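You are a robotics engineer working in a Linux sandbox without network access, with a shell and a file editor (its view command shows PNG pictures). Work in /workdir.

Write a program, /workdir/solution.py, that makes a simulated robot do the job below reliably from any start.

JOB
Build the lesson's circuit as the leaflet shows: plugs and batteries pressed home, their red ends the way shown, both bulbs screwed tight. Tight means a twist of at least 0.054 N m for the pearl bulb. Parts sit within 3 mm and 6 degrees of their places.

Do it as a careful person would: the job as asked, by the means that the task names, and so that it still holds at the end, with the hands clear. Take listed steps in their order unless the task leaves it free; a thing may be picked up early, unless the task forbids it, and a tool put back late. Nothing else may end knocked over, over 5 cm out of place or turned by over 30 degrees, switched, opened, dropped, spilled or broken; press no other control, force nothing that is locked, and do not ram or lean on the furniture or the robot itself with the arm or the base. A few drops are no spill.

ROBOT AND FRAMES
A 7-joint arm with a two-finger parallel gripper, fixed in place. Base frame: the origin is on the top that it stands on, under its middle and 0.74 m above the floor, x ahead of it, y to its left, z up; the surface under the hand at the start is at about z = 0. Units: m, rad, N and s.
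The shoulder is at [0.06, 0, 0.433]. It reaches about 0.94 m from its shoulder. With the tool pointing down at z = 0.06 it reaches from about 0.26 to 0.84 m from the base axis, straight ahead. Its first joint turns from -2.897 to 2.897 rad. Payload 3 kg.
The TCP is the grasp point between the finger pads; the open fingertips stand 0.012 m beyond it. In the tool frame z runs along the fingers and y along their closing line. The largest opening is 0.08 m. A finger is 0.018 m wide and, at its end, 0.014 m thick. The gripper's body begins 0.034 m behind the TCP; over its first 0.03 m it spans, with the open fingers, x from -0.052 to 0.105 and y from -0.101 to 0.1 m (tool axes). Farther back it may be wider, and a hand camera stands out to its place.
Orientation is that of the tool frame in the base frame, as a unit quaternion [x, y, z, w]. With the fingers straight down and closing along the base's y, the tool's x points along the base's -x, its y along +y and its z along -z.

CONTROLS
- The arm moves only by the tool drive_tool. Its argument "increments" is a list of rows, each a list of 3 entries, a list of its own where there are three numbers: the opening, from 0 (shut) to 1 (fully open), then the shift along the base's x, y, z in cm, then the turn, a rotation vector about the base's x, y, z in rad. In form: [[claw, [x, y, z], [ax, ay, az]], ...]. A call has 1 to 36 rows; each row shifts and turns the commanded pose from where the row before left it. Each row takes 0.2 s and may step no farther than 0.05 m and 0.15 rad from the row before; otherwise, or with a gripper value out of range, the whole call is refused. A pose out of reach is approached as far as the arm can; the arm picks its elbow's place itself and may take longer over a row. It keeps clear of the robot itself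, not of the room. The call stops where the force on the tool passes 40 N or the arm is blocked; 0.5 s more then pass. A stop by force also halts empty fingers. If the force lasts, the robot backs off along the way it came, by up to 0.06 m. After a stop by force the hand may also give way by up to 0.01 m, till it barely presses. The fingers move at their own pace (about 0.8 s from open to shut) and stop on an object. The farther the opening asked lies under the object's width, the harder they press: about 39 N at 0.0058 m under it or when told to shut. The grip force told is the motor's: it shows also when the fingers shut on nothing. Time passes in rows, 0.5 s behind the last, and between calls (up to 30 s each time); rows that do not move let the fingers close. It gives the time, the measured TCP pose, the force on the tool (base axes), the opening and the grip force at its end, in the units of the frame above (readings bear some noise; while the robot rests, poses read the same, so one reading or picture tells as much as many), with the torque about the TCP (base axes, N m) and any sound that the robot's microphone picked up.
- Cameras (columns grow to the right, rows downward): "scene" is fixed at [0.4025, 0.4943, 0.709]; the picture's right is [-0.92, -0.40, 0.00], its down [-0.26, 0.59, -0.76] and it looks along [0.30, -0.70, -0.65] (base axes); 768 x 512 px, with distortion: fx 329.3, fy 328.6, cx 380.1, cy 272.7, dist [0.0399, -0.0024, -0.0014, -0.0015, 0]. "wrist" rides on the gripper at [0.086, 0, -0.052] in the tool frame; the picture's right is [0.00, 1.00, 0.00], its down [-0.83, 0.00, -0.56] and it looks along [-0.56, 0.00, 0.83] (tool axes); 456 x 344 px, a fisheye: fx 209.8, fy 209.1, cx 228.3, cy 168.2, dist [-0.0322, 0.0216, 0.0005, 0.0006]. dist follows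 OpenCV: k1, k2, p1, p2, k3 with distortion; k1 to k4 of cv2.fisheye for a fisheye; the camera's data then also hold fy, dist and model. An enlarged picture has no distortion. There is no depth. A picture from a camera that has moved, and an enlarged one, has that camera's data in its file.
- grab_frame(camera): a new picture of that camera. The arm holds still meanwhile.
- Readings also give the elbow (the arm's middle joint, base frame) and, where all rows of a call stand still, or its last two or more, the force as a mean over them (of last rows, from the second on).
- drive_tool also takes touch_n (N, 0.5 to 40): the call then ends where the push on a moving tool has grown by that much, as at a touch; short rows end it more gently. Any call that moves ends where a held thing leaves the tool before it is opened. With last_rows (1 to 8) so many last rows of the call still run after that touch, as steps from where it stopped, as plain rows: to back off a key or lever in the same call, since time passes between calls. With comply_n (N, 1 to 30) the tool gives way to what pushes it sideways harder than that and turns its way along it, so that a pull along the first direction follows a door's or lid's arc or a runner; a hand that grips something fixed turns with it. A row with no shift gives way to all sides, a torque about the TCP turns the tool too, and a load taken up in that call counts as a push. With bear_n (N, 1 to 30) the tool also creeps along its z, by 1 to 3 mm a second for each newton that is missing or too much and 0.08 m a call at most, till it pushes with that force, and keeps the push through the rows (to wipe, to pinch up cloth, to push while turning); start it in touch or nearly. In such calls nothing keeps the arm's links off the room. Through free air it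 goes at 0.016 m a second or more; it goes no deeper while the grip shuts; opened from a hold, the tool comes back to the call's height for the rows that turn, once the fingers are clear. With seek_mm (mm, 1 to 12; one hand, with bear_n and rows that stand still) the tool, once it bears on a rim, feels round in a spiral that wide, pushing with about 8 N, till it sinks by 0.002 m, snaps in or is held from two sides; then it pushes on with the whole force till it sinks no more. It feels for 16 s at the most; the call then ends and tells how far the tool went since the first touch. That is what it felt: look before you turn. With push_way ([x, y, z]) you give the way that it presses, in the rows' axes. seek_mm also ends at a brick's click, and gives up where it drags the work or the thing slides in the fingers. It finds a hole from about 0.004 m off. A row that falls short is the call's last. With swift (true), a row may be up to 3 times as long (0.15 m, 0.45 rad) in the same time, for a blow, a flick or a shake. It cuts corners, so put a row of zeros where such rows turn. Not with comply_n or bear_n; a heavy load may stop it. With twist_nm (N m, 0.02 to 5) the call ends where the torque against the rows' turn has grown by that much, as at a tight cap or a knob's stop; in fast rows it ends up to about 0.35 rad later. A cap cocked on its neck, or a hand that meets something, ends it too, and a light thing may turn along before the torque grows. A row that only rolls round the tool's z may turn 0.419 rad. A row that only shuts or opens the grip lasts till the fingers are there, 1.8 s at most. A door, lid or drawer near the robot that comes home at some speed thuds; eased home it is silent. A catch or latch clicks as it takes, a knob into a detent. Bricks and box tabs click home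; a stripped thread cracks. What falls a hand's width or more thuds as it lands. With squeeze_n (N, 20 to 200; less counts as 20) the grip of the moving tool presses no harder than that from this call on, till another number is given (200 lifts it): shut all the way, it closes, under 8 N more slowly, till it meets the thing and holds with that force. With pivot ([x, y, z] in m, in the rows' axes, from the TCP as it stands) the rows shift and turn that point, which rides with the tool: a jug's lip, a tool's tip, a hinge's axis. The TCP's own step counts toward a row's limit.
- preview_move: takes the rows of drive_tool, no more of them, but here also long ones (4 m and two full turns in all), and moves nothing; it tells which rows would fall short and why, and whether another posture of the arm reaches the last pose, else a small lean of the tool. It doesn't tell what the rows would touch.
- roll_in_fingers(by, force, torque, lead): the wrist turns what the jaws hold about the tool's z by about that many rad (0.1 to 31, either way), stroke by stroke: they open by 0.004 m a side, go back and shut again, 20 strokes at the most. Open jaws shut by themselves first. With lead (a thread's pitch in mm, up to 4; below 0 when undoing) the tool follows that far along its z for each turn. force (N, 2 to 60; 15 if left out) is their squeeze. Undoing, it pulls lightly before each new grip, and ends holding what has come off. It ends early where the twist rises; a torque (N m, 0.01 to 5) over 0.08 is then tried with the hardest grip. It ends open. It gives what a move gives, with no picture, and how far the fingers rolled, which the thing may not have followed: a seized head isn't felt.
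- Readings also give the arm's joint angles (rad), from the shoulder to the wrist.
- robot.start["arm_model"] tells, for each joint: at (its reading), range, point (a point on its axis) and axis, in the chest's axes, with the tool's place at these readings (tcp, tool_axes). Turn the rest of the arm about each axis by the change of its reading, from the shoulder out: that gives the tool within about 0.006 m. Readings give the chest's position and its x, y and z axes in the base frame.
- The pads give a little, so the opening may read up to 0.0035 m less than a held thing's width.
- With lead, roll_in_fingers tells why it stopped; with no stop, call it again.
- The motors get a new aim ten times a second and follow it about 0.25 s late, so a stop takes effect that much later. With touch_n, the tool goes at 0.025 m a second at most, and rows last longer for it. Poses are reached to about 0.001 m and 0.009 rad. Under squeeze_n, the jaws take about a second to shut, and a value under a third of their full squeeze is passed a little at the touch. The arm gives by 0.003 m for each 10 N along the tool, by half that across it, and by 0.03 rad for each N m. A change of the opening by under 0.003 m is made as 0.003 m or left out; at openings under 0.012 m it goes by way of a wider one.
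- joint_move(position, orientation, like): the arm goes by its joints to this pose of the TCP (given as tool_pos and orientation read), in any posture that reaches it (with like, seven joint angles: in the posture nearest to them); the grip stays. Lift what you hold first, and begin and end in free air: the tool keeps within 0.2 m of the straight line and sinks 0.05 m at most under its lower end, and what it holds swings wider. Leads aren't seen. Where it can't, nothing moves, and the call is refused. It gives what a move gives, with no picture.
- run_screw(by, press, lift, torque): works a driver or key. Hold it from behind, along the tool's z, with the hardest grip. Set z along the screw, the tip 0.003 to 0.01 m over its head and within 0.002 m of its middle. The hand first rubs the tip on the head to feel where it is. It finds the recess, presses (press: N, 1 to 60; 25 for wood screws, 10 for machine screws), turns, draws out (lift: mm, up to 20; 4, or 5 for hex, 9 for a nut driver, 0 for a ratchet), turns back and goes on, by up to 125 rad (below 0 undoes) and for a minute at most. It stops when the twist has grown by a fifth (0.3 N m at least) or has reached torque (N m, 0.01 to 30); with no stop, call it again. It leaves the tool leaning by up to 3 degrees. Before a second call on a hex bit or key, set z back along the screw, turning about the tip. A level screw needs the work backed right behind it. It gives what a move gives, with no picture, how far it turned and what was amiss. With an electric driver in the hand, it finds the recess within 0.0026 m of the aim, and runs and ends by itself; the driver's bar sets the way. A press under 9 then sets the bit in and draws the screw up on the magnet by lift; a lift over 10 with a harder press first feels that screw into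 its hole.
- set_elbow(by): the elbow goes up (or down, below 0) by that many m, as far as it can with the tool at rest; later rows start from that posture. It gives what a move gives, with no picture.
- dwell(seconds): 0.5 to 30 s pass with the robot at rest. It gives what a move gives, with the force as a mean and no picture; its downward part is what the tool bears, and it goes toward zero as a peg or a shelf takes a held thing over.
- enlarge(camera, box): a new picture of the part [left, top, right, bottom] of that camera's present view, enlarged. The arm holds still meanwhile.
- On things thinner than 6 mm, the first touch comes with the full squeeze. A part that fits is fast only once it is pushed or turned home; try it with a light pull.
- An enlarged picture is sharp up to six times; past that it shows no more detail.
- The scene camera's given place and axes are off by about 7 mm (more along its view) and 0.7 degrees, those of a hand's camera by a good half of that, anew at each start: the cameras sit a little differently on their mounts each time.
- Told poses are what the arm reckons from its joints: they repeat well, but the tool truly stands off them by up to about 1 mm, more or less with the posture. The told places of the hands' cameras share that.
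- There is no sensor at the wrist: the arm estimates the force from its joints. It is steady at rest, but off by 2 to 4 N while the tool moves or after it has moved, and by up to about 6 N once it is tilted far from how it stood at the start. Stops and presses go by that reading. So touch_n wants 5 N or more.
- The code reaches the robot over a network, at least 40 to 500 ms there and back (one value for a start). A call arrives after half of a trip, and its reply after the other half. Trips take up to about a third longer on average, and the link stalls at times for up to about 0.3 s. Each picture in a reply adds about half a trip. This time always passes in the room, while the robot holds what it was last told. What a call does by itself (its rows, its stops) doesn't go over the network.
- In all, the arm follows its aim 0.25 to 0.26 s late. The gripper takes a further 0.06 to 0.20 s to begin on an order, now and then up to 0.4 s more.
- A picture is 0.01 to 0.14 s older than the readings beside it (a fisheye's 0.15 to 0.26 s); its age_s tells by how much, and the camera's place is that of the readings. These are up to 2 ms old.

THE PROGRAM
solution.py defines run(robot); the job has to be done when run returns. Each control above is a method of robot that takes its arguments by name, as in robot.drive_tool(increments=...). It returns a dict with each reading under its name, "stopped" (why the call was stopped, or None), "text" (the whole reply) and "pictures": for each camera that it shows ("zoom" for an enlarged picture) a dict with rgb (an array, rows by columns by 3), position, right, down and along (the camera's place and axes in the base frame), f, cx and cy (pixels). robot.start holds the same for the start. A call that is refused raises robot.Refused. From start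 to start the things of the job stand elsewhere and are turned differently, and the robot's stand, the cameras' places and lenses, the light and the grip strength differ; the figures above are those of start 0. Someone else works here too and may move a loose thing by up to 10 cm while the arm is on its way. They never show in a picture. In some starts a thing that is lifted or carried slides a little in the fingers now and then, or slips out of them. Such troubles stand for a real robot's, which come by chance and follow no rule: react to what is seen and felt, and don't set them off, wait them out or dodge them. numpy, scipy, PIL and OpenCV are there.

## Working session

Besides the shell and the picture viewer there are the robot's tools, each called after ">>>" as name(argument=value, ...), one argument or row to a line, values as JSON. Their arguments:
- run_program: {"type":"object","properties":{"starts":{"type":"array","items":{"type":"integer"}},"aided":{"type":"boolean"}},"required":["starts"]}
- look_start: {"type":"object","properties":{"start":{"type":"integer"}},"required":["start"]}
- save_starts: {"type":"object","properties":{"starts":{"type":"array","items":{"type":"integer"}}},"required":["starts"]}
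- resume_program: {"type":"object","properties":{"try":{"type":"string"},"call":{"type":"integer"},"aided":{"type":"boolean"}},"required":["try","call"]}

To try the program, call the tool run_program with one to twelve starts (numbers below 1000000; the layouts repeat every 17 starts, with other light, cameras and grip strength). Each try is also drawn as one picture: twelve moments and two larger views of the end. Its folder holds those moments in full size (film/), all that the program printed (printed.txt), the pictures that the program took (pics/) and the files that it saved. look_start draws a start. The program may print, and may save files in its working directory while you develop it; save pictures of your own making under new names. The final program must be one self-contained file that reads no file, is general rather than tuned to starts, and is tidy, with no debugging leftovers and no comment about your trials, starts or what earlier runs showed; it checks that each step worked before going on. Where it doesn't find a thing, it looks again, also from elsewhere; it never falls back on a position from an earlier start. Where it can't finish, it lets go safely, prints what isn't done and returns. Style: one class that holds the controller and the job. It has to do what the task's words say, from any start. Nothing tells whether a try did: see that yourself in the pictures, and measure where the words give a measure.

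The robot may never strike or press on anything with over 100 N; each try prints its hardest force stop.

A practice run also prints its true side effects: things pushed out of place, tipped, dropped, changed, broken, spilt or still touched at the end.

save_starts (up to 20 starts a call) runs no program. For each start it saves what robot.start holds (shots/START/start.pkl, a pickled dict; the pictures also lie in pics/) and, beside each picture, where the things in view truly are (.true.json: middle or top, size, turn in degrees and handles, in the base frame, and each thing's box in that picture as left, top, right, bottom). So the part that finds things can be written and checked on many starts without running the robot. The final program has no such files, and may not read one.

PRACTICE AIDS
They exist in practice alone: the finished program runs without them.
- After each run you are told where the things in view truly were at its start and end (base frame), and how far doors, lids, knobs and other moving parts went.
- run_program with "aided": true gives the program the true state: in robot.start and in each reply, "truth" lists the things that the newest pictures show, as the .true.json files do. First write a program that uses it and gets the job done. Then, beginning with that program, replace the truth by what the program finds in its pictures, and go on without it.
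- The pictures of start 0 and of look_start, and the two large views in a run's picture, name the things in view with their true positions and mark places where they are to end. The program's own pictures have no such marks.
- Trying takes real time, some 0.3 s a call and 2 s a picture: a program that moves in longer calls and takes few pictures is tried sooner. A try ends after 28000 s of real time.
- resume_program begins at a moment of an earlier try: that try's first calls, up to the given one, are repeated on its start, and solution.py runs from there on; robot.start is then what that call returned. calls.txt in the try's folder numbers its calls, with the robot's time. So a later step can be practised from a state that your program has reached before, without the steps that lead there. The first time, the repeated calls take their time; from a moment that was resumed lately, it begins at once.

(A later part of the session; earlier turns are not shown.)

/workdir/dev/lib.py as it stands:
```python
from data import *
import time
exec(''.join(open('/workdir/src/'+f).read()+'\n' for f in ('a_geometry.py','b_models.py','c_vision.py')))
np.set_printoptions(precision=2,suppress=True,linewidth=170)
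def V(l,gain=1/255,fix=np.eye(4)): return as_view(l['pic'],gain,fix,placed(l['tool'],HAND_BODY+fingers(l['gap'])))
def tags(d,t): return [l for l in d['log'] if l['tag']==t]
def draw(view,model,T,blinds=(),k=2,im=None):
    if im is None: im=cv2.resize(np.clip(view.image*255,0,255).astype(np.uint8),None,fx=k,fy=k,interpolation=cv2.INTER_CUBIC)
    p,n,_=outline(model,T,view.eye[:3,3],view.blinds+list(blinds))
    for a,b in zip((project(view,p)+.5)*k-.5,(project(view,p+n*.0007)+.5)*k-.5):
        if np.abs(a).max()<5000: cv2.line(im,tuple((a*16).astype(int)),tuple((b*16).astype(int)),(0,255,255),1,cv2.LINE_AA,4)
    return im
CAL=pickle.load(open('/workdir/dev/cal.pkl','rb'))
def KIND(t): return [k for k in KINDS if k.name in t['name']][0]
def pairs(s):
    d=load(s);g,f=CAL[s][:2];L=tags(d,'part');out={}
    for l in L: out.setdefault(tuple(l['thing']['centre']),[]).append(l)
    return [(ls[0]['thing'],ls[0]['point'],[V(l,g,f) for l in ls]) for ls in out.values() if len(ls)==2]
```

>>> run_program(
  starts=[17,18,19,20,21,22,23,24,25,26,28,29],
  aided=false,
)

```text
start 17: the program ran to its end; ended at 1489 s after 774 calls; force stops 0; side effects: none; picture: runs/027_start17/film.png
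truly, at the start (base frame, m): circuit panel middle [0.369, -0.079, 0.021], turned -136.0 degrees; push switch plug middle [0.561, 0.066, 0.029], turned -135.0 degrees; fuse plug middle [0.581, 0.177, 0.025], turned -135.0 degrees; link plug middle [0.472, 0.156, 0.025], turned -135.0 degrees; white lamp plug middle [0.216, -0.279, 0.03], turned -135.0 degrees; yellow lamp plug middle [0.127, -0.189, 0.03], turned -135.0 degrees; resistor plug middle [0.674, 0.21, 0.011], turned -176.0 degrees; diode plug middle [0.516, 0.112, 0.03], turned -135.0 degrees; link plug middle [0.608, 0.283, 0.011], turned -141.0 degrees; resistor plug middle [0.752, 0.145, 0.011], turned -66.0 degrees; buzzer plug middle [0.171, -0.233, 0.028], turned -135.0 degrees; link plug middle [0.671, 0.087, 0.025], turned -135.0 degrees; pearl bulb middle [0.006, -0.298, 0.007], turned -22.0 degrees; pearl bulb middle [0.067, -0.368, 0.007], turned -140.0 degrees; battery middle [0.151, -0.344, 0.029], turned -135.0 degrees; battery middle [0.228, -0.356, 0.029], turned -135.0 degrees
truly, at the end (base frame, m): circuit panel middle [0.369, -0.079, 0.021], turned -136.0 degrees; push switch plug middle [0.508, -0.068, 0.033], turned -136.0 degrees; fuse plug middle [0.351, -0.217, 0.029], turned -136.0 degrees; link plug middle [0.453, -0.039, 0.03], turned 44.0 degrees; white lamp plug middle [0.389, -0.1, 0.034], turned 44.0 degrees; yellow lamp plug middle [0.326, -0.161, 0.034], turned -136.0 degrees; resistor plug middle [0.373, 0.044, 0.029], turned 44.0 degrees; diode plug middle [0.349, -0.058, 0.034], turned -136.0 degrees; link plug middle [0.245, -0.078, 0.029], turned -136.0 degrees; resistor plug middle [0.413, 0.002, 0.029], turned 44.0 degrees; buzzer plug middle [0.309,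 -0.017, 0.033], turned -136.0 degrees; link plug middle [0.286, -0.119, 0.029], turned -136.0 degrees; pearl bulb middle [0.389, -0.1, 0.062], turned 152.0 degrees; pearl bulb middle [0.326, -0.161, 0.062], turned 6.0 degrees; battery middle [0.454, -0.119, 0.038], turned -136.0 degrees; battery middle [0.405, -0.166, 0.038], turned -136.0 degrees
END calls 774 pics 138 clock 1489 cpu 297 open 0

start 18: the program ran to its end; ended at 1834 s after 862 calls; force stops 1, the hardest at 446 N; side effects: none; picture: runs/027_start18/film.png
truly, at the start (base frame, m): circuit panel middle [0.334, 0.199, 0.021], turned -93.0 degrees; push switch plug middle [0.35, 0.444, 0.029], turned -90.0 degrees; fuse plug middle [0.445, 0.606, 0.011], turned 143.0 degrees; link plug middle [0.202, 0.643, 0.011], turned -74.0 degrees; white lamp plug middle [0.348, -0.049, 0.03], turned -91.0 degrees; yellow lamp plug middle [0.221, -0.048, 0.03], turned -91.0 degrees; resistor plug middle [0.314, 0.635, 0.011], turned 23.0 degrees; diode plug middle [0.286, 0.444, 0.03], turned -90.0 degrees; link plug middle [0.35, 0.536, 0.025], turned -90.0 degrees; resistor plug middle [0.413, 0.444, 0.025], turned -90.0 degrees; buzzer plug middle [0.284, -0.049, 0.028], turned -91.0 degrees; link plug middle [0.413, 0.536, 0.025], turned -90.0 degrees; pearl bulb middle [0.283, -0.234, 0.007], turned -84.0 degrees; pearl bulb middle [0.381, -0.224, 0.007], turned 166.0 degrees; battery middle [0.347, -0.141, 0.029], turned -91.0 degrees; battery middle [0.411, -0.096, 0.029], turned -91.0 degrees
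truly, at the end (base frame, m): circuit panel middle [0.334, 0.199, 0.021], turned -93.0 degrees; push switch plug middle [0.427, 0.302, 0.033], turned -93.0 degrees; fuse plug middle [0.415, 0.086, 0.029], turned 87.0 degrees; link plug middle [0.242, 0.116, 0.029], turned -93.0 degrees; white lamp plug middle [0.363, 0.197, 0.034], turned 87.0 degrees; yellow lamp plug middle [0.358, 0.11, 0.034], turned -93.0 degrees; resistor plug middle [0.252, 0.291, 0.029], turned 87.0 degrees; diode plug middle [0.305, 0.2, 0.034], turned -93.0 degrees; link plug middle [0.3, 0.113, 0.029], turned -93.0 degrees; resistor plug middle [0.31, 0.289, 0.029], turned 87.0 degrees; buzzer plug middle [0.247, 0.203, 0.032], turned -93.0 degrees; link plug middle [0.368, 0.286, 0.029], turned -93.0 degrees; pearl bulb middle [0.363, 0.197, 0.062], turned 86.0 degrees; pearl bulb middle [0.358, 0.11, 0.062], turned 47.0 degrees; battery middle [0.419, 0.16, 0.038], turned -93.0 degrees; battery middle [0.423, 0.228, 0.038], turned -93.0 degrees
Trying again: there is no clear way for the arm.
Trying again: there is no clear way for the arm.
Trying again: a move was stopped: the force on the tool passed its limit at 446 N (the readings are from after the stop); the commanded pose is now the measured one.
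END calls 862 pics 149 clock 1833 cpu 332 open 0

start 19: the program ran to its end; ended at 1977 s after 1031 calls; force stops 1, the hardest at 63 N; side effects: none; picture: runs/027_start19/film.png
truly, at the start (base frame, m): circuit panel middle [0.293, 0.258, 0.021], turned -91.0 degrees; push switch plug middle [0.3, 0.494, 0.029], turned -90.0 degrees; fuse plug middle [0.236, 0.586, 0.025], turned -90.0 degrees; link plug middle [0.193, 0.69, 0.011], turned -22.0 degrees; white lamp plug middle [0.148, -0.164, 0.011], turned 147.0 degrees; yellow lamp plug middle [0.173, 0.006, 0.03], turned -90.0 degrees; resistor plug middle [0.074, 0.577, 0.011], turned -55.0 degrees; diode plug middle [0.236, 0.494, 0.03], turned -90.0 degrees; link plug middle [0.294, 0.68, 0.011], turned -52.0 degrees; resistor plug middle [0.379, 0.68, 0.011], turned 24.0 degrees; buzzer plug middle [0.236, 0.006, 0.028], turned -90.0 degrees; link plug middle [0.363, 0.586, 0.025], turned -90.0 degrees; pearl bulb middle [0.235, -0.155, 0.007], turned -80.0 degrees; pearl bulb middle [0.309, -0.151, 0.007], turned 91.0 degrees; battery middle [0.3, -0.086, 0.029], turned -90.0 degrees; battery middle [0.363, -0.04, 0.029], turned -90.0 degrees
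truly, at the end (base frame, m): circuit panel middle [0.293, 0.258, 0.021], turned -91.0 degrees; push switch plug middle [0.382, 0.365, 0.033], turned -91.0 degrees; fuse plug middle [0.379, 0.149, 0.029], turned 89.0 degrees; link plug middle [0.263, 0.171, 0.029], turned -91.0 degrees; white lamp plug middle [0.322, 0.258, 0.034], turned 89.0 degrees; yellow lamp plug middle [0.321, 0.17, 0.034], turned 89.0 degrees; resistor plug middle [0.266, 0.347, 0.029], turned 89.0 degrees; diode plug middle [0.264, 0.259, 0.034], turned -91.0 degrees; link plug middle [0.205, 0.171, 0.029], turned -91.0 degrees; resistor plug middle [0.208, 0.348, 0.029], turned 89.0 degrees; buzzer plug middle [0.206, 0.26, 0.032], turned -91.0 degrees; link plug middle [0.324, 0.346, 0.029], turned -91.0 degrees; pearl bulb middle [0.322, 0.257, 0.062], turned 99.0 degrees; pearl bulb middle [0.321, 0.17, 0.062], turned 158.0 degrees; battery middle [0.38, 0.223, 0.038], turned -91.0 degrees; battery middle [0.381, 0.291, 0.037], turned -91.0 degrees
Trying again: the bulb slipped out of the fingers.
END calls 1031 pics 190 clock 1977 cpu 543 open 0

start 20: the program ran to its end; ended at 1939 s after 1054 calls; force stops 0; side effects: none; picture: runs/027_start20/film.png
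truly, at the start (base frame, m): circuit panel middle [0.302, 0.199, 0.021], turned -96.0 degrees; push switch plug middle [0.335, 0.634, 0.011], turned -171.0 degrees; fuse plug middle [0.286, 0.536, 0.025], turned -90.0 degrees; link plug middle [0.196, 0.627, 0.011], turned -92.0 degrees; white lamp plug middle [0.323, -0.244, 0.011], turned -94.0 degrees; yellow lamp plug middle [0.223, -0.044, 0.03], turned -90.0 degrees; resistor plug middle [0.26, 0.611, 0.011], turned 170.0 degrees; diode plug middle [0.286, 0.444, 0.03], turned -90.0 degrees; link plug middle [0.184, 0.492, 0.024], turned 90.0 degrees; resistor plug middle [0.413, 0.444, 0.025], turned -90.0 degrees; buzzer plug middle [0.286, -0.044, 0.028], turned -90.0 degrees; link plug middle [0.545, 0.557, 0.011], turned 107.0 degrees; pearl bulb middle [0.467, -0.051, 0.007], turned 5.0 degrees; pearl bulb middle [0.183, -0.203, 0.007], turned -164.0 degrees; battery middle [0.35, -0.136, 0.029], turned -90.0 degrees; battery middle [0.413, -0.09, 0.029], turned -90.0 degrees
truly, at the end (base frame, m): circuit panel middle [0.302, 0.199, 0.021], turned -96.0 degrees; push switch plug middle [0.4, 0.298, 0.033], turned -96.0 degrees; fuse plug middle [0.377, 0.082, 0.029], turned -96.0 degrees; link plug middle [0.264, 0.115, 0.029], turned 84.0 degrees; white lamp plug middle [0.331, 0.196, 0.034], turned -96.0 degrees; yellow lamp plug middle [0.321, 0.109, 0.034], turned -96.0 degrees; resistor plug middle [0.225, 0.296, 0.03], turned -96.0 degrees; diode plug middle [0.273, 0.202, 0.034], turned -96.0 degrees; link plug middle [0.34, 0.284, 0.03], turned -96.0 degrees; resistor plug middle [0.283, 0.29, 0.029], turned 84.0 degrees; buzzer plug middle [0.216, 0.209, 0.032], turned -96.0 degrees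; link plug middle [0.206, 0.121, 0.029], turned 84.0 degrees; pearl bulb middle [0.331, 0.196, 0.062], turned 66.0 degrees; pearl bulb middle [0.321, 0.109, 0.062], turned 106.0 degrees; battery middle [0.385, 0.156, 0.038], turned -96.0 degrees; battery middle [0.392, 0.224, 0.038], turned -96.0 degrees
END calls 1054 pics 193 clock 1939 cpu 488 open 0

start 21: the program ran to its end; ended at 13592 s after 4636 calls; force stops 0; side effects: none; picture: runs/027_start21/film.png
truly, at the start (base frame, m): circuit panel middle [0.32, 0.098, 0.021], turned -91.0 degrees; push switch plug middle [0.349, 0.336, 0.029], turned -92.0 degrees; fuse plug middle [0.294, 0.529, 0.011], turned -170.0 degrees; link plug middle [0.548, 0.517, 0.011], turned 92.0 degrees; white lamp plug middle [0.399, -0.334, 0.011], turned -167.0 degrees; yellow lamp plug middle [0.223, -0.144, 0.03], turned -90.0 degrees; resistor plug middle [0.213, 0.524, 0.011], turned 153.0 degrees; diode plug middle [0.285, 0.338, 0.03], turned -92.0 degrees; link plug middle [0.352, 0.428, 0.025], turned -92.0 degrees; resistor plug middle [0.412, 0.335, 0.025], turned -92.0 degrees; buzzer plug middle [0.286, -0.144, 0.028], turned -90.0 degrees; link plug middle [0.452, 0.532, 0.011], turned 25.0 degrees; pearl bulb middle [0.162, -0.334, 0.007], turned 163.0 degrees; pearl bulb middle [0.262, -0.329, 0.007], turned -146.0 degrees; battery middle [0.35, -0.236, 0.029], turned -90.0 degrees; battery middle [0.413, -0.19, 0.029], turned -90.0 degrees
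truly, at the end (base frame, m): circuit panel middle [0.319, 0.097, 0.021], turned -92.0 degrees; push switch plug middle [0.409, 0.202, 0.033], turned -92.0 degrees; fuse plug middle [0.403, -0.014, 0.029], turned -92.0 degrees; link plug middle [0.229, 0.011, 0.029], turned -92.0 degrees; white lamp plug middle [0.348, 0.096, 0.035], turned -92.0 degrees; yellow lamp plug middle [0.345, 0.007, 0.034], turned 88.0 degrees; resistor plug middle [0.235, 0.187, 0.029], turned -92.0 degrees; diode plug middle [0.29, 0.097, 0.034], turned -92.0 degrees; link plug middle [0.35, 0.184, 0.029], turned 88.0 degrees; resistor plug middle [0.293, 0.186, 0.029], turned 88.0 degrees; buzzer plug middle [0.232, 0.099, 0.033], turned -92.0 degrees; link plug middle [0.287, 0.009, 0.029], turned -92.0 degrees; pearl bulb middle [0.348, 0.096, 0.063], turned 89.0 degrees; pearl bulb middle [0.345, 0.006, 0.067], turned -165.0 degrees; battery middle [0.35, -0.236, 0.029], turned -90.0 degrees; battery middle [0.413, -0.19, 0.029], turned -90.0 degrees
Trying again: the link slipped out of the fingers.
Trying again: the bulb is not where it was.
Trying again: a part was not found.
Trying again: a part was not found.
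Giving up: a part was not found.
Not done: the bulb of step 5.
Not done: the battery of step 6.
Not done: the battery of step 6.
END calls 4636 pics 1145 clock 13592 cpu 6910 open 3

start 22: the program ran to its end; ended at 2081 s after 939 calls; force stops 0; side effects: none; picture: runs/027_start22/film.png
truly, at the start (base frame, m): circuit panel middle [0.306, -0.18, 0.021], turned -136.0 degrees; push switch plug middle [0.491, -0.004, 0.029], turned -135.0 degrees; fuse plug middle [0.479, 0.22, 0.011], turned 170.0 degrees; link plug middle [0.401, 0.086, 0.025], turned -135.0 degrees; white lamp plug middle [0.146, -0.349, 0.03], turned -135.0 degrees; yellow lamp plug middle [0.056, -0.26, 0.03], turned -135.0 degrees; resistor plug middle [0.578, 0.183, 0.011], turned -22.0 degrees; diode plug middle [0.445, 0.041, 0.03], turned -135.0 degrees; link plug middle [0.617, 0.115, 0.011], turned 128.0 degrees; resistor plug middle [0.688, 0.053, 0.011], turned -56.0 degrees; buzzer plug middle [-0.061, -0.412, 0.011], turned 40.0 degrees; link plug middle [0.6, 0.016, 0.025], turned -135.0 degrees; pearl bulb middle [-0.009, -0.325, 0.027], turned 135.0 degrees; pearl bulb middle [-0.019, -0.417, 0.007], turned -164.0 degrees; battery middle [0.081, -0.414, 0.029], turned -135.0 degrees; battery middle [0.158, -0.426, 0.029], turned -135.0 degrees
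truly, at the end (base frame, m): circuit panel middle [0.306, -0.182, 0.021], turned -136.0 degrees; push switch plug middle [0.444, -0.17, 0.033], turned 44.0 degrees; fuse plug middle [0.288, -0.32, 0.029], turned 44.0 degrees; link plug middle [0.389, -0.142, 0.029], turned -136.0 degrees; white lamp plug middle [0.325, -0.203, 0.034], turned 44.0 degrees; yellow lamp plug middle [0.262, -0.264, 0.034], turned 44.0 degrees; resistor plug middle [0.309, -0.058, 0.029], turned -136.0 degrees; diode plug middle [0.286, -0.161, 0.034], turned -136.0 degrees; link plug middle [0.182, -0.18, 0.029], turned -136.0 degrees; resistor plug middle [0.349, -0.1, 0.029], turned 44.0 degrees; buzzer plug middle [0.245, -0.119, 0.032], turned -136.0 degrees; link plug middle [0.222, -0.222, 0.029], turned -136.0 degrees; pearl bulb middle [0.325, -0.203, 0.062], turned -108.0 degrees; pearl bulb middle [0.262, -0.264, 0.062], turned 88.0 degrees; battery middle [0.39, -0.221, 0.038], turned -136.0 degrees; battery middle [0.341, -0.268, 0.038], turned -136.0 degrees
Trying again: the push switch slipped out of the fingers.
Trying again: the resistor slipped out of the fingers.
Trying again: the buzzer was not caught.
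END calls 939 pics 174 clock 2080 cpu 379 open 0

start 23: the program ran to its end; ended at 1706 s after 954 calls; force stops 0; side effects: none; picture: runs/027_start23/film.png
truly, at the start (base frame, m): circuit panel middle [0.275, 0.298, 0.021], turned -87.0 degrees; push switch plug middle [0.35, 0.544, 0.029], turned -90.0 degrees; fuse plug middle [0.267, 0.732, 0.011], turned -95.0 degrees; link plug middle [0.223, 0.544, 0.025], turned -90.0 degrees; white lamp plug middle [0.34, 0.047, 0.03], turned -94.0 degrees; yellow lamp plug middle [0.214, 0.056, 0.03], turned -94.0 degrees; resistor plug middle [0.441, 0.691, 0.024], turned -6.0 degrees; diode plug middle [0.286, 0.544, 0.03], turned -90.0 degrees; link plug middle [0.358, 0.741, 0.011], turned 65.0 degrees; resistor plug middle [0.413, 0.544, 0.025], turned -90.0 degrees; buzzer plug middle [0.268, -0.128, 0.011], turned 84.0 degrees; link plug middle [0.183, 0.735, 0.011], turned 1.0 degrees; pearl bulb middle [0.298, -0.111, 0.007], turned -126.0 degrees; battery middle [0.334, -0.045, 0.029], turned -94.0 degrees; battery middle [0.4, -0.003, 0.029], turned -94.0 degrees; circuit leaflet middle [0.574, 0.31, 0.133], turned -90.0 degrees
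truly, at the end (base frame, m): circuit panel middle [0.275, 0.298, 0.021], turned -87.0 degrees; push switch plug middle [0.357, 0.411, 0.033], turned 93.0 degrees; fuse plug middle [0.367, 0.195, 0.029], turned -87.0 degrees; link plug middle [0.3, 0.388, 0.029], turned -87.0 degrees; white lamp plug middle [0.304, 0.3, 0.034], turned 93.0 degrees; yellow lamp plug middle [0.308, 0.212, 0.034], turned -87.0 degrees; resistor plug middle [0.184, 0.382, 0.029], turned -87.0 degrees; diode plug middle [0.246, 0.297, 0.034], turned -87.0 degrees; link plug middle [0.192, 0.207, 0.029], turned 93.0 degrees; resistor plug middle [0.242, 0.385, 0.029], turned -87.0 degrees; buzzer plug middle [0.188, 0.295, 0.032], turned -87.0 degrees; link plug middle [0.25, 0.209, 0.029], turned -87.0 degrees; pearl bulb middle [0.304, 0.299, 0.062], turned -126.0 degrees; pearl bulb middle [0.308, 0.212, 0.062], turned 101.0 degrees; battery middle [0.364, 0.268, 0.038], turned -87.0 degrees; battery middle [0.36, 0.336, 0.038], turned -87.0 degrees
Trying again: the resistor is not where it was.
END calls 954 pics 160 clock 1706 cpu 350 open 0

start 24: the program ran to its end; ended at 1896 s after 947 calls; force stops 2, the hardest at 58 N; side effects: none; picture: runs/027_start24/film.png
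truly, at the start (base frame, m): circuit panel middle [0.31, 0.206, 0.021], turned -92.0 degrees; push switch plug middle [0.351, 0.442, 0.029], turned -89.0 degrees; fuse plug middle [0.49, 0.438, 0.011], turned -66.0 degrees; link plug middle [0.329, 0.622, 0.011], turned 2.0 degrees; white lamp plug middle [0.243, -0.285, 0.011], turned -22.0 degrees; yellow lamp plug middle [0.235, -0.025, 0.03], turned -102.0 degrees; resistor plug middle [0.206, 0.634, 0.011], turned -158.0 degrees; diode plug middle [0.287, 0.441, 0.03], turned -89.0 degrees; link plug middle [0.349, 0.534, 0.025], turned -89.0 degrees; resistor plug middle [0.414, 0.443, 0.025], turned -89.0 degrees; buzzer plug middle [0.296, -0.038, 0.028], turned -102.0 degrees; link plug middle [0.437, 0.627, 0.011], turned 177.0 degrees; pearl bulb middle [0.185, -0.217, 0.007], turned 131.0 degrees; pearl bulb middle [0.348, -0.226, 0.007], turned -125.0 degrees; battery middle [0.34, -0.142, 0.029], turned -102.0 degrees; battery middle [0.411, -0.11, 0.029], turned -102.0 degrees
truly, at the end (base frame, m): circuit panel middle [0.31, 0.206, 0.021], turned -92.0 degrees; push switch plug middle [0.4, 0.312, 0.033], turned -92.0 degrees; fuse plug middle [0.394, 0.096, 0.029], turned -92.0 degrees; link plug middle [0.279, 0.119, 0.029], turned 88.0 degrees; white lamp plug middle [0.339, 0.205, 0.034], turned 88.0 degrees; yellow lamp plug middle [0.337, 0.117, 0.034], turned -92.0 degrees; resistor plug middle [0.226, 0.297, 0.029], turned -92.0 degrees; diode plug middle [0.281, 0.207, 0.034], turned -92.0 degrees; link plug middle [0.342, 0.293, 0.029], turned 88.0 degrees; resistor plug middle [0.284, 0.295, 0.029], turned -92.0 degrees; buzzer plug middle [0.223, 0.209, 0.032], turned -92.0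 degrees; link plug middle [0.221, 0.12, 0.029], turned -92.0 degrees; pearl bulb middle [0.339, 0.205, 0.062], turned 174.0 degrees; pearl bulb middle [0.337, 0.117, 0.062], turned 30.0 degrees; battery middle [0.398, 0.238, 0.039], turned -91.0 degrees; battery middle [0.396, 0.17, 0.038], turned -92.0 degrees
END calls 947 pics 169 clock 1896 cpu 427 open 0

start 25: the program did not end by itself; ended at 24739 s after 8729 calls; force stops 0; side effects: none; picture: runs/027_start25/film.png
truly, at the start (base frame, m): circuit panel middle [0.434, 0.006, 0.021], turned -135.0 degrees; push switch plug middle [0.632, 0.137, 0.029], turned -135.0 degrees; fuse plug middle [0.729, 0.299, 0.011], turned -37.0 degrees; link plug middle [0.677, 0.379, 0.011], turned -111.0 degrees; white lamp plug middle [0.287, -0.208, 0.03], turned -135.0 degrees; yellow lamp plug middle [0.197, -0.118, 0.03], turned -135.0 degrees; resistor plug middle [0.607, 0.292, 0.025], turned -135.0 degrees; diode plug middle [0.587, 0.182, 0.03], turned -135.0 degrees; link plug middle [0.697, 0.202, 0.025], turned -135.0 degrees; resistor plug middle [0.677, 0.093, 0.025], turned -135.0 degrees; buzzer plug middle [0.047, -0.222, 0.011], turned 106.0 degrees; link plug middle [0.811, 0.224, 0.011], turned 82.0 degrees; pearl bulb middle [0.21, -0.38, 0.007], turned -153.0 degrees; pearl bulb middle [0.158, -0.318, 0.007], turned -143.0 degrees; battery middle [0.222, -0.273, 0.029], turned -135.0 degrees; battery middle [0.299, -0.285, 0.029], turned -135.0 degrees
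truly, at the end (base frame, m): circuit panel middle [0.425, 0.078, 0.032], turned -137.0 degrees; push switch plug middle [0.563, 0.088, 0.052], turned -137.0 degrees; fuse plug middle [0.406, -0.059, 0.032], turned -137.0 degrees; link plug middle [0.341, 0.039, 0.033], turned 43.0 degrees; white lamp plug middle [0.445, 0.057, 0.045], turned -137.0 degrees; yellow lamp plug middle [0.381, -0.003, 0.038], turned -137.0 degrees; resistor plug middle [0.58, 0.195, 0.049], turned 35.0 degrees; diode plug middle [0.405, 0.099, 0.045], turned -137.0 degrees; link plug middle [0.509, 0.117, 0.046], turned -137.0 degrees; resistor plug middle [0.429, 0.201, 0.053], turned 43.0 degrees; buzzer plug middle [0.365, 0.141, 0.043], turned -137.0 degrees; link plug middle [0.301, 0.081, 0.033], turned -137.0 degrees; pearl bulb middle [0.379, -0.005, 0.066], turned 36.0 degrees; pearl bulb middle [0.443, 0.055, 0.073], turned -114.0 degrees; battery middle [0.509, 0.037, 0.051], turned -137.0 degrees; battery middle [0.459, -0.009, 0.047], turned -138.0 degrees
Trying again: the resistor is not at home.
Trying again: the resistor slipped out of the fingers.
Trying again: the resistor cannot be gripped.
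Trying again: the hand did not get where it was sent.
Trying again: a board has moved.
Trying again: there is no place to look from.
Trying again: there is no place to look from.
Trying again: there is no place to look from.
Trying again: there is no place to look from.
Trying again: there is no place to look from.
Trying again: a part was not found.
Trying again: there is no place to look from.

start 26: the program ran to its end; ended at 1859 s after 1002 calls; force stops 0; side effects: none; picture: runs/027_start26/film.png
truly, at the start (base frame, m): circuit panel middle [0.294, 0.257, 0.021], turned -88.0 degrees; push switch plug middle [0.3, 0.494, 0.029], turned -90.0 degrees; fuse plug middle [0.332, 0.695, 0.011], turned 1.0 degrees; link plug middle [0.173, 0.494, 0.025], turned -90.0 degrees; white lamp plug middle [0.3, 0.006, 0.03], turned -90.0 degrees; yellow lamp plug middle [0.173, 0.006, 0.03], turned -90.0 degrees; resistor plug middle [0.247, 0.682, 0.011], turned -136.0 degrees; diode plug middle [0.236, 0.494, 0.03], turned -90.0 degrees; link plug middle [0.169, 0.694, 0.018], turned -1.0 degrees; resistor plug middle [0.363, 0.494, 0.025], turned -90.0 degrees; buzzer plug middle [0.149, -0.186, 0.011], turned -91.0 degrees; link plug middle [0.462, 0.589, 0.011], turned 130.0 degrees; pearl bulb middle [0.391, -0.168, 0.007], turned -92.0 degrees; pearl bulb middle [0.274, -0.162, 0.007], turned -79.0 degrees; battery middle [0.3, -0.086, 0.029], turned -90.0 degrees; battery middle [0.363, -0.04, 0.029], turned -90.0 degrees
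truly, at the end (base frame, m): circuit panel middle [0.294, 0.257, 0.021], turned -88.0 degrees; push switch plug middle [0.377, 0.368, 0.033], turned -88.0 degrees; fuse plug middle [0.385, 0.153, 0.029], turned 92.0 degrees; link plug middle [0.32, 0.346, 0.029], turned 92.0 degrees; white lamp plug middle [0.323, 0.258, 0.034], turned 92.0 degrees; yellow lamp plug middle [0.327, 0.17, 0.034], turned 92.0 degrees; resistor plug middle [0.204, 0.342, 0.029], turned 92.0 degrees; diode plug middle [0.265, 0.256, 0.035], turned -88.0 degrees; link plug middle [0.211, 0.166, 0.029], turned -88.0 degrees; resistor plug middle [0.262, 0.344, 0.029], turned 92.0 degrees; buzzer plug middle [0.207, 0.254, 0.032], turned -88.0 degrees; link plug middle [0.269, 0.168, 0.029], turned 92.0 degrees; pearl bulb middle [0.323, 0.258, 0.062], turned 164.0 degrees; pearl bulb middle [0.327, 0.171, 0.061], turned 54.0 degrees; battery middle [0.383, 0.226, 0.037], turned -88.0 degrees; battery middle [0.38, 0.294, 0.037], turned -88.0 degrees
Trying again: the buzzer did not let the fingers past.
END calls 1002 pics 173 clock 1859 cpu 472 open 0

start 28: the program ran to its end; ended at 1953 s after 915 calls; force stops 0; side effects: none; picture: runs/027_start28/film.png
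truly, at the start (base frame, m): circuit panel middle [0.329, 0.195, 0.021], turned -90.0 degrees; push switch plug middle [0.342, 0.438, 0.029], turned -89.0 degrees; fuse plug middle [0.277, 0.53, 0.025], turned -89.0 degrees; link plug middle [0.257, 0.618, 0.011], turned 161.0 degrees; white lamp plug middle [0.361, -0.239, 0.011], turned -39.0 degrees; yellow lamp plug middle [0.223, -0.044, 0.03], turned -90.0 degrees; resistor plug middle [0.373, 0.624, 0.011], turned 126.0 degrees; diode plug middle [0.278, 0.438, 0.03], turned -89.0 degrees; link plug middle [0.456, 0.637, 0.011], turned -63.0 degrees; resistor plug middle [0.405, 0.439, 0.025], turned -89.0 degrees; buzzer plug middle [0.286, -0.044, 0.028], turned -90.0 degrees; link plug middle [0.404, 0.531, 0.025], turned -89.0 degrees; pearl bulb middle [0.19, -0.243, 0.007], turned 177.0 degrees; battery middle [0.35, -0.136, 0.029], turned -90.0 degrees; battery middle [0.413, -0.09, 0.029], turned -90.0 degrees; plug board middle [0.31, 0.484, 0.011], turned -89.0 degrees
truly, at the end (base frame, m): circuit panel middle [0.33, 0.194, 0.021], turned -90.0 degrees; push switch plug middle [0.416, 0.303, 0.033], turned -90.0 degrees; fuse plug middle [0.417, 0.087, 0.029], turned -90.0 degrees; link plug middle [0.301, 0.106, 0.029], turned -90.0 degrees; white lamp plug middle [0.359, 0.194, 0.034], turned -90.0 degrees; yellow lamp plug middle [0.359, 0.106, 0.034], turned -90.0 degrees; resistor plug middle [0.242, 0.282, 0.029], turned -90.0 degrees; diode plug middle [0.301, 0.194, 0.034], turned -90.0 degrees; link plug middle [0.243, 0.106, 0.029], turned -90.0 degrees; resistor plug middle [0.3, 0.282, 0.029], turned -90.0 degrees; buzzer plug middle [0.243, 0.194, 0.032], turned -90.0 degrees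; link plug middle [0.358, 0.282, 0.029], turned -90.0 degrees; pearl bulb middle [0.359, 0.107, 0.062], turned 100.0 degrees; pearl bulb middle [0.359, 0.194, 0.062], turned 164.0 degrees; battery middle [0.417, 0.228, 0.038], turned -90.0 degrees; battery middle [0.416, 0.17, 0.043], turned -87.0 degrees
Trying again: the hand cannot get at the battery.
Trying again: the hand cannot get at the battery.
Trying again: the hand cannot get at the battery.
Trying again: the hand cannot get at the battery.
Trying again: the hand cannot get at the battery.
Trying again: the hand cannot get at the battery.
Trying again: the hand cannot get at the battery.
Trying again: the hand cannot get at the battery.
Trying again: the hand cannot get at the battery.
Trying again: the hand cannot get at the battery.
Trying again: the hand cannot get at the battery.
Trying again: the hand cannot get at the battery.
Trying again: the hand cannot get at the battery.
Trying again: the hand cannot get at the battery.
Trying again: the hand cannot get at the battery.
Trying again: the hand cannot get at the battery.
Trying again: the hand cannot get at the battery.
Trying again: the hand cannot get at the battery.
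Trying again: the hand cannot get at the battery.
Trying again: the hand cannot get at the battery.
Trying again: the hand cannot get at the battery.
Trying again: the hand cannot get at the battery.
Trying again: the hand cannot get at the battery.
Trying again: the hand cannot get at the battery.
Trying again: the hand cannot get at the battery.
Trying again: the hand cannot get at the battery.
Trying again: the hand cannot get at the battery.
Trying again: the hand cannot get at the battery.
Trying again: the hand cannot get at the battery.
Giving up: the hand cannot get at the battery.
Not done: the battery of step 6.
END calls 915 pics 160 clock 1952 cpu 358 open 1

start 29: the program ran to its end; ended at 2028 s after 1085 calls; force stops 1, the hardest at 40 N; side effects: none; picture: runs/027_start29/film.png
truly, at the start (base frame, m): circuit panel middle [0.288, 0.249, 0.021], turned -86.0 degrees; push switch plug middle [0.3, 0.494, 0.029], turned -90.0 degrees; fuse plug middle [0.307, 0.699, 0.011], turned -3.0 degrees; link plug middle [0.444, 0.49, 0.011], turned -100.0 degrees; white lamp plug middle [0.301, -0.012, 0.03], turned -94.0 degrees; yellow lamp plug middle [0.175, -0.004, 0.03], turned -94.0 degrees; resistor plug middle [0.144, 0.682, 0.011], turned -162.0 degrees; diode plug middle [0.215, 0.67, 0.011], turned 176.0 degrees; link plug middle [0.3, 0.586, 0.025], turned -90.0 degrees; resistor plug middle [0.363, 0.494, 0.025], turned -90.0 degrees; buzzer plug middle [0.158, -0.199, 0.011], turned 10.0 degrees; link plug middle [0.39, 0.673, 0.011], turned -32.0 degrees; pearl bulb middle [0.232, -0.1, 0.027], turned 176.0 degrees; battery middle [0.295, -0.104, 0.029], turned -94.0 degrees; battery middle [0.361, -0.062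, 0.029], turned -94.0 degrees; plug board middle [0.268, 0.54, 0.011], turned -90.0 degrees
truly, at the end (base frame, m): circuit panel middle [0.288, 0.249, 0.021], turned -86.0 degrees; push switch plug middle [0.366, 0.363, 0.033], turned -86.0 degrees; fuse plug middle [0.383, 0.147, 0.029], turned -86.0 degrees; link plug middle [0.208, 0.154, 0.029], turned 94.0 degrees; white lamp plug middle [0.316, 0.251, 0.034], turned -86.0 degrees; yellow lamp plug middle [0.323, 0.163, 0.034], turned 94.0 degrees; resistor plug middle [0.194, 0.33, 0.029], turned 94.0 degrees; diode plug middle [0.259, 0.247, 0.034], turned -86.0 degrees; link plug middle [0.31, 0.339, 0.029], turned 94.0 degrees; resistor plug middle [0.252, 0.334, 0.029], turned -86.0 degrees; buzzer plug middle [0.201, 0.242, 0.033], turned -86.0 degrees; link plug middle [0.265, 0.158, 0.029], turned 94.0 degrees; pearl bulb middle [0.323, 0.163, 0.062], turned 86.0 degrees; pearl bulb middle [0.316, 0.251, 0.062], turned 87.0 degrees; battery middle [0.372, 0.289, 0.038], turned -86.0 degrees; battery middle [0.377, 0.221, 0.038], turned -86.0 degrees
END calls 1085 pics 206 clock 2028 cpu 445 open 0
```

```bash
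cd /workdir; ls runs/027_start18 runs/027_start25; grep -n -B14 -A8 "no clear way" runs/027_start18/trace.txt | cut -c1-220 | head -90
```

```text
runs/027_start18:
calls.txt
film
film.png
log.pkl
pics
printed.txt
solution.py
trace.txt

runs/027_start25:
calls.txt
film
film.png
pics
printed.txt
solution.py
30-[229 509s]    held agree 0.85 gap 53.1 change [-0.3  0.   0.1 -0.3  0.1  0.2]
31-[230 509s]    board agree 0.90 n 169 moved [ 0.4 -0.1 -0.1 -0.4  0.1  0.4]
32-[232 512s]    lower left 2.9 F [-4.3 -2.5  5.8]
33-[234 517s] PRESS push switch
34-[234 517s]    fastening v0 arm 0.2
35-[239 526s]    confirm agree 0.82 n 150 moved [-0.1  0.5  1.6 -0.2  2.5 -1.4]
36-[241 530s]    lower left 0.4 F [ 0.2 -0.2  0.4]
37-[251 540s]       drive_tool z 58.2 F [-3.3 -3.3 16.7] gap 24.5 None []  snap 
38-[252 541s]    push True steps 10 peak 20 above home -0.8
39-[253 543s] PICK fuse w54 v4 at [448.9 611.5  20.1] arm 0.2 
40-[257 553s]    confirm agree 0.89 n 206 moved [-0.1  0.   0.  -1.1  0.2  0.7]
41-[259 558s]    lower left 0.2 F [-1.3 -1.2  3.9]
42-[263 564s]    held agree 0.90 gap 53.4 change [ 0.1 -0.4  0.1 -3.2 -1.4 -1.5]
43-[263 564s] PUT patch v4 at [245.3 548.7  43.8] arm 0.6
44:Trying again: there is no clear way for the arm.
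45-[263 564s] PUT patch v4 at [224.8 444.6  43.8] arm 0.6
46:Trying again: there is no clear way for the arm.
47-[263 564s] PUT patch v4 at [345.4 452.4  43.8] arm 0.3
48-[268 588s]    lower left 0.7 F [-1.1 -0.2  1.1]
49-[277 603s] inspect [-254.8    0.5] [('fuse', [345.5, 451.4, 32.7], [0.0, -1.0, -0.0], 8.2)] lead 0.00
50-[277 603s] PICK fuse w54 ^0 at [345.5 451.4  42.2] arm 0.0 
51-[281 615s]    confirm agree 0.79 n 112 moved [-0.2  0.1  0.   0.5 -0.5  4.5]
52-[283 619s]    lower left 0.5 F [-2.  -0.8  0.5]
53-[287 624s]    held agree 0.77 gap 53.4 change [ 0.1 -0.1  0.1 -1.7 -0.1  2.7]
54-[287 624s] PUT patch v0 at [225.4 429.   44.2] arm 0.0
```

```bash
cd /workdir && cat dev/logs.py dev/state.py stage/resume.py
```

```text
from lib import *
import sys
def LOAD(run,s):
    L=pickle.load(open(f'/workdir/runs/{run:03d}_start{s}/log.pkl','rb'))
    for l in L: l['pic']['rgb']=cv2.imdecode(l['pic']['rgb'],1)
    return L
def VV(l): return V(l,l['gain'],l['fix'])
KN={k.name:k for k in KINDS}
def show(l,k=1,kind=None):
    v=VV(l); im=cv2.resize(np.clip(v.image*255,0,255).astype(np.uint8),None,fx=k,fy=k,interpolation=cv2.INTER_CUBIC)
    if 'fit' in l:
        T=l['fit']
        if l['by']=='sight_held': m=KN[l['held']].shape
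        elif l['by']=='sight_board':
            i=np.argmin([np.linalg.norm(b[:3,3]-T[:3,3]) for b in l['boards']]); m=PANEL.shape if i==0 else RACKS[i-1].shape
        else: m=KN[min(l['parts'],key=lambda p:np.linalg.norm(p[1][:3,3]-T[:3,3]))[0]].shape
        im=draw(v,m,T,k=k,im=im)
    cv2.putText(im,'%d %s'%(l['n'],l['by']),(5,22),0,0.7,(255,0,255),2)
    return im
if __name__=='__main__':
    L=LOAD(int(sys.argv[1]),int(sys.argv[2])); ns=[int(a) for a in sys.argv[3:]]
    ls=[min(L,key=lambda l:abs(l['n']-n)) for n in ns]
    sheet([show(l) for l in ls],'a.png',min(len(ls),3),520 if len(ls)>2 else None)
import sys,pickle,time,os
from types import SimpleNamespace
src=''.join(open('/workdir/src/'+f).read()+'\n' for f in sorted(os.listdir('/workdir/src')) if f.endswith('.py'))
exec(src)
np.set_printoptions(precision=2,suppress=True,linewidth=170)
KN={k.name:k for k in KINDS}
def state(run,s,n):
    L=pickle.load(open(f'/workdir/runs/{run:03d}_start{s}/log.pkl','rb'))
    l=min(L,key=lambda l:abs(l['n']-n))
    b=CircuitBuilder(SimpleNamespace(start=pickle.load(open(f'/workdir/shots/{s%17}/start.pkl','rb'))))
    b.boards=[SimpleNamespace(kind=k,pose=o,origin=o) for k,o in zip([PANEL]+RACKS,l['boards'])];b.panel=b.boards[0];b.leaflet=l['leaflet'];b.bench=L[12]['boards'][0]
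    b.clutter=l.get('clutter',[])
    for name,T in l['parts']:
        p=new_part(KN[name],T,5)
        for pl in b.places:
            if pl.kind is p.kind and np.linalg.norm((b.panel.pose@pl.pose)[:3,3]-T[:3,3])<.012: p.place=pl;p.done=True
        b.parts.append(p)
    return b
def tilt(l): 
    T=l.tool; return '%s%d'%('^' if T[2,0]>0 else 'v',np.degrees(np.arccos(min(1,-T[2,2]))))
def say(plan):
    if not plan: return 'None'
    cost,ch=plan
    return f"{cost:.1f} "+' '.join((f'w{l.width*1000:.0f}' if i%2==0 else l.spot.role[:2])+tilt(l) for i,l in enumerate(ch))
def plans(b,name):
    for pl in b.open_places():
        if pl.kind.name==name:
            for p in b.loose(pl.kind): print(name,p.pose[:3,3]*1000,'->',(b.panel.pose@pl.pose)[:2,3]*1000,say(b.plan(p,pl)),'| free:',say(b.plan(p,None)))


def run(robot):
    start = pickle.load(open('/workdir/shots/%d/start.pkl' % SHOT, 'rb'))
    now = robot.start
    b = Traced(SimpleNamespace(start=start))
    b.robot = robot
    b.call('dwell', seconds=0.5)
    b.aim, b.claw = b.tool, b.gap / FULL_OPENING
    L = pickle.load(open(LOGFILE, 'rb'))
    l = min(L, key=lambda l: abs(l['n'] - CALL))
    b.boards = [SimpleNamespace(kind=k, pose=o, origin=o) for k, o in zip([PANEL] + RACKS, l['boards'])]
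    b.panel, b.leaflet, b.clutter, b.gain, b.fix, b.surveyed = b.boards[0], l['leaflet'], l['clutter'], l['gain'], l['fix'], True
    KN = {k.name: k for k in KINDS}
    for name, T in l['parts']:
        p = new_part(KN[name], T, 5)
        for pl in b.places:
            if pl.kind is p.kind and np.linalg.norm((b.panel.pose @ pl.pose)[:3, 3] - T[:3, 3]) < .012:
                p.place, p.done = pl, True
        b.parts.append(p)
    PREPARE(b)
    try:
        b.build()
    except Exception:
        print(traceback.format_exc()[-1500:])
    pickle.dump(LOG, open('log.pkl', 'wb'))
```

```bash
cd /workdir; for d in runs/027_*; do stat -c '%y %n' $d/film.png $d/solution.py $d/printed.txt | cut -c1-19,36- | tr '\n' ' '; echo; done; stat -c '%y %n' solution.py; grep -n -B12 -A14 "446" runs/027_start18/trace.txt | cut -c1-240 | head -60
```

```text
1970-01-01 00:00:00 runs/027_start17/film.png 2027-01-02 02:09:15 runs/027_start17/solution.py 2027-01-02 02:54:02 runs/027_start17/printed.txt 
1970-01-01 00:00:00 runs/027_start18/film.png 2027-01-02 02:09:12 runs/027_start18/solution.py 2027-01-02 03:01:24 runs/027_start18/printed.txt 
1970-01-01 00:00:00 runs/027_start19/film.png 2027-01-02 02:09:15 runs/027_start19/solution.py 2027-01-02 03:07:10 runs/027_start19/printed.txt 
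1970-01-01 00:00:00 runs/027_start20/film.png 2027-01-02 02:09:38 runs/027_start20/solution.py 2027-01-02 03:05:28 runs/027_start20/printed.txt 
1970-01-01 00:00:00 runs/027_start21/film.png 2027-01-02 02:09:32 runs/027_start21/solution.py 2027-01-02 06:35:22 runs/027_start21/printed.txt 
1970-01-01 00:00:00 runs/027_start22/film.png 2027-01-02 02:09:38 runs/027_start22/solution.py 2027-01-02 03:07:06 runs/027_start22/printed.txt 
1970-01-01 00:00:00 runs/027_start23/film.png 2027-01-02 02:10:01 runs/027_start23/solution.py 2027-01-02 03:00:11 runs/027_start23/printed.txt 
1970-01-01 00:00:00 runs/027_start24/film.png 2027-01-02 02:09:59 runs/027_start24/solution.py 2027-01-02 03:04:05 runs/027_start24/printed.txt 
1970-01-01 00:00:00 runs/027_start25/film.png 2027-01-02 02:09:35 runs/027_start25/solution.py 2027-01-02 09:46:23 runs/027_start25/printed.txt 
1970-01-01 00:00:00 runs/027_start26/film.png 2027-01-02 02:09:56 runs/027_start26/solution.py 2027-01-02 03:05:34 runs/027_start26/printed.txt 
1970-01-01 00:00:00 runs/027_start28/film.png 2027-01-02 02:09:14 runs/027_start28/solution.py 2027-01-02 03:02:59 runs/027_start28/printed.txt 
1970-01-01 00:00:00 runs/027_start29/film.png 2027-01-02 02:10:02 runs/027_start29/solution.py 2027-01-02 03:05:42 runs/027_start29/printed.txt 
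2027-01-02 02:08:35.910865320 +0000 solution.py
170-[622 1216s]    held agree 0.80 gap 53.4 change [-0.4  0.3 -0.4  1.2 -0.2  2. ]
171-[622 1216s] PUT home ^4 at [246.2 203.1  45.6] arm 0.8
172-[626 1223s]    held agree 0.83 gap 53.4 change [ 0.2  0.3  0.4  1.2 -0.  -3. ]
173-[627 1223s]    board agree 0.75 n 63 moved [-0.   0.2  0.  -0.   0.1 -0.6]
174-[629 1228s]    lower left 2.3 F [-0.2 -0.2  6.4]
175-[635 1234s]       drive_tool z 45.8 F [-3.9  3.8 14.6] gap 53.4 None []  snap 
176-[636 1235s]    push True steps 6 peak 16 above home -0.3
177-[638 1238s] PICK link w20 ^0 at [194.3 639.7  20.3] arm 0.3 
178-[644 1256s]    confirm agree 0.83 n 110 moved [ 0.2  0.1 -0.1 -0.6 -0.8  0.3]
179-[646 1261s]    lower left -0.2 F [-1.2 -0.3  1.4]
180-[650 1266s]    held agree 0.93 gap 19.4 change [ 0.   0.7 -0.2  2.3  1.9 -0.2]
181-[650 1266s] PUT patch v0 at [410.5 539.6  43.1] arm 0.4
182:[652 1277s]       joint_move z 750.4 F [-2.5  1.4 -0.7] gap 19.4 the force on the tool passed its limit at 446 N (the readings are from []   
183:Trying again: a move was stopped: the force on the tool passed its limit at 446 N (the readings are from after the stop); the commanded pose is now the measured one.
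184-[652 1277s] PUT patch v0 at [408.9 509.7  43.1] arm 0.3
185-[656 1292s]       drive_tool z 41.8 F [-0.1 -2.   2.2] gap 19.4 stopped in row 8: the force on the tool changed by as much as was aske []   
186-[656 1292s]    lower left 0.7 F [-0.1 -2.   2.2]
187-[667 1310s] inspect [-315.6   59.5] [('link', [407.8, 508.8, 32.6], [0.0, 1.0, 0.0], 5.1)] lead 0.00
188-[667 1310s] PICK link w54 v44 at [417.  508.8  41.8] arm 0.4 
189-[675 1329s]    confirm agree 0.67 n 127 moved [-0.4  0.4  0.   0.2  0.3 -1.5]
190-[678 1334s]    lower left 0.9 F [ 0.3 -0.1  1.9]
191-[682 1340s]    held agree 0.88 gap 53.4 change [-0.3  0.6 -0.3 -0.9  0.1  1. ]
192-[682 1340s] PUT entry ^45 at [251.6 113.9  52. ] arm 0.4
193-[688 1350s]    held agree 0.90 gap 53.4 change [ 0.4 -0.3  0.3  0.2  0.1 -1.6]
194-[689 1350s]    board agree 0.99 n 61 moved [-0.2  0.   0.  -0.  -0.  -0.7]
195-[691 1354s]       drive_tool z 56.2 F [-1.2  0.9  2.3] gap 53.4 stopped in row 3: the force on the tool changed by as much as was aske []   
196-[691 1354s]    lower left 4.3 F [-1.2  0.9  2.3]
197-[692 1360s]       drive_tool z 48.3 F [-0.9 -1.3  2.1] gap 53.4 stopped in row 2: it sank and bears again, or is held from two sides;  [ 0.3  0.  -5.2]   
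--
200-[700 1373s]    confirm agree 0.94 n 127 moved [-0.3  0.   0.3  0.5  5.6  1.2]
201-[703 1379s]    lower left -0.1 F [-1.8 -0.5  1.7]
202-[708 1384s]       drive_tool z 58.4 F [ 0.8  1.6 16.1] gap 24.2 None []  snap 
203-[709 1385s]    push True steps 5 peak 16 above home -0.5
204-[710 1387s] PICK bulb w17 v24 at [ 278.6 -233.1   17.9] arm 1.3 
205-[717 1416s]    confirm agree 0.82 n 80 moved [-0.2 -0.   0.  -0.2 -0.4  3.3]
206-[719 1421s]    lower left 0.4 F [-0.8 -1.1  0.6]
207-[723 1426s]    held agree 0.63 gap 14.6 change [ 0.3 -0.4 -0.   0.2 -0.1  0.3]
208-[723 1426s] PUT entry ^55 at [368.8 188.7  71.2] arm 0.4
209-[729 1438s]    held agree 0.60 gap 14.6 change [-0.2 -0.2  0.1 -1.4  0.7 -0.7]
210-[730 1438s]    board agree 0.92 n 68 moved [ 0.   0.2  0.   0.2 -0.1  0.3]
211-[732 1442s]    lower left 1.5 F [ 1.5 -2.4  6.4]
212:[734 1446s] SCREW
213:[734 1446s]    fastening ^0 arm 0.2
214-[739 1453s]    confirm agree 0.86 n 74 moved [-0.3 -0.3 -0.6  0.4 -0.3 -0.6]
215-[741 1457s]    lower left 1.0 F [-1.3  0.5  0.7]
216-[743 1530s]       roll_in_fingers z 72.6 F [-1.4 -1.1  0.4] gap 25.3 the twist at the wrist rose to the torque asked for []   15.167
217-[744 1541s]       roll_in_fingers z 72.4 F [0.  0.  0.2] gap 25.3 the twist at the wrist rose to the torque asked for []   0.017
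218-[745 1543s] PICK bulb w17 ^1 at [ 380.2 -224.1   16.3] arm 0.2 
219-[749 1563s]    confirm agree 0.64 n 91 moved [-0.1  0.6  0.  -0.1  0.1 -5.9]
220-[752 1568s]    lower left -0.8 F [-0.4  0.3  0.3]
221-[756 1574s]    held agree 0.61 gap 14.9 change [-0.  -0.5 -0.3  0.1  1.8  0.5]
222-[756 1574s] PUT patch ^1 at [ 432.9 -253.4   16.6] arm 0.2
223-[761 1598s]    lower left 1.1 F [-1.6  1.5  4.5]
224-[769 1610s] inspect [450.  120.9] [('bulb', [429.4, -258.2, 8.0], [-0.97, -0.13, 0.19], 5.5)] lead 0.00
225-[769 1610s] PICK bulb w17 ^39 at [ 428.2 -258.9   17.6] arm 0.5 
226-[777 1630s]    confirm agree 0.79 n 93 moved [  0.3   0.4   0.   -0.5   0.3 -14.9]
227-[779 1634s]    lower left 0.3 F [ 1.5 -1.1  3.1]
```

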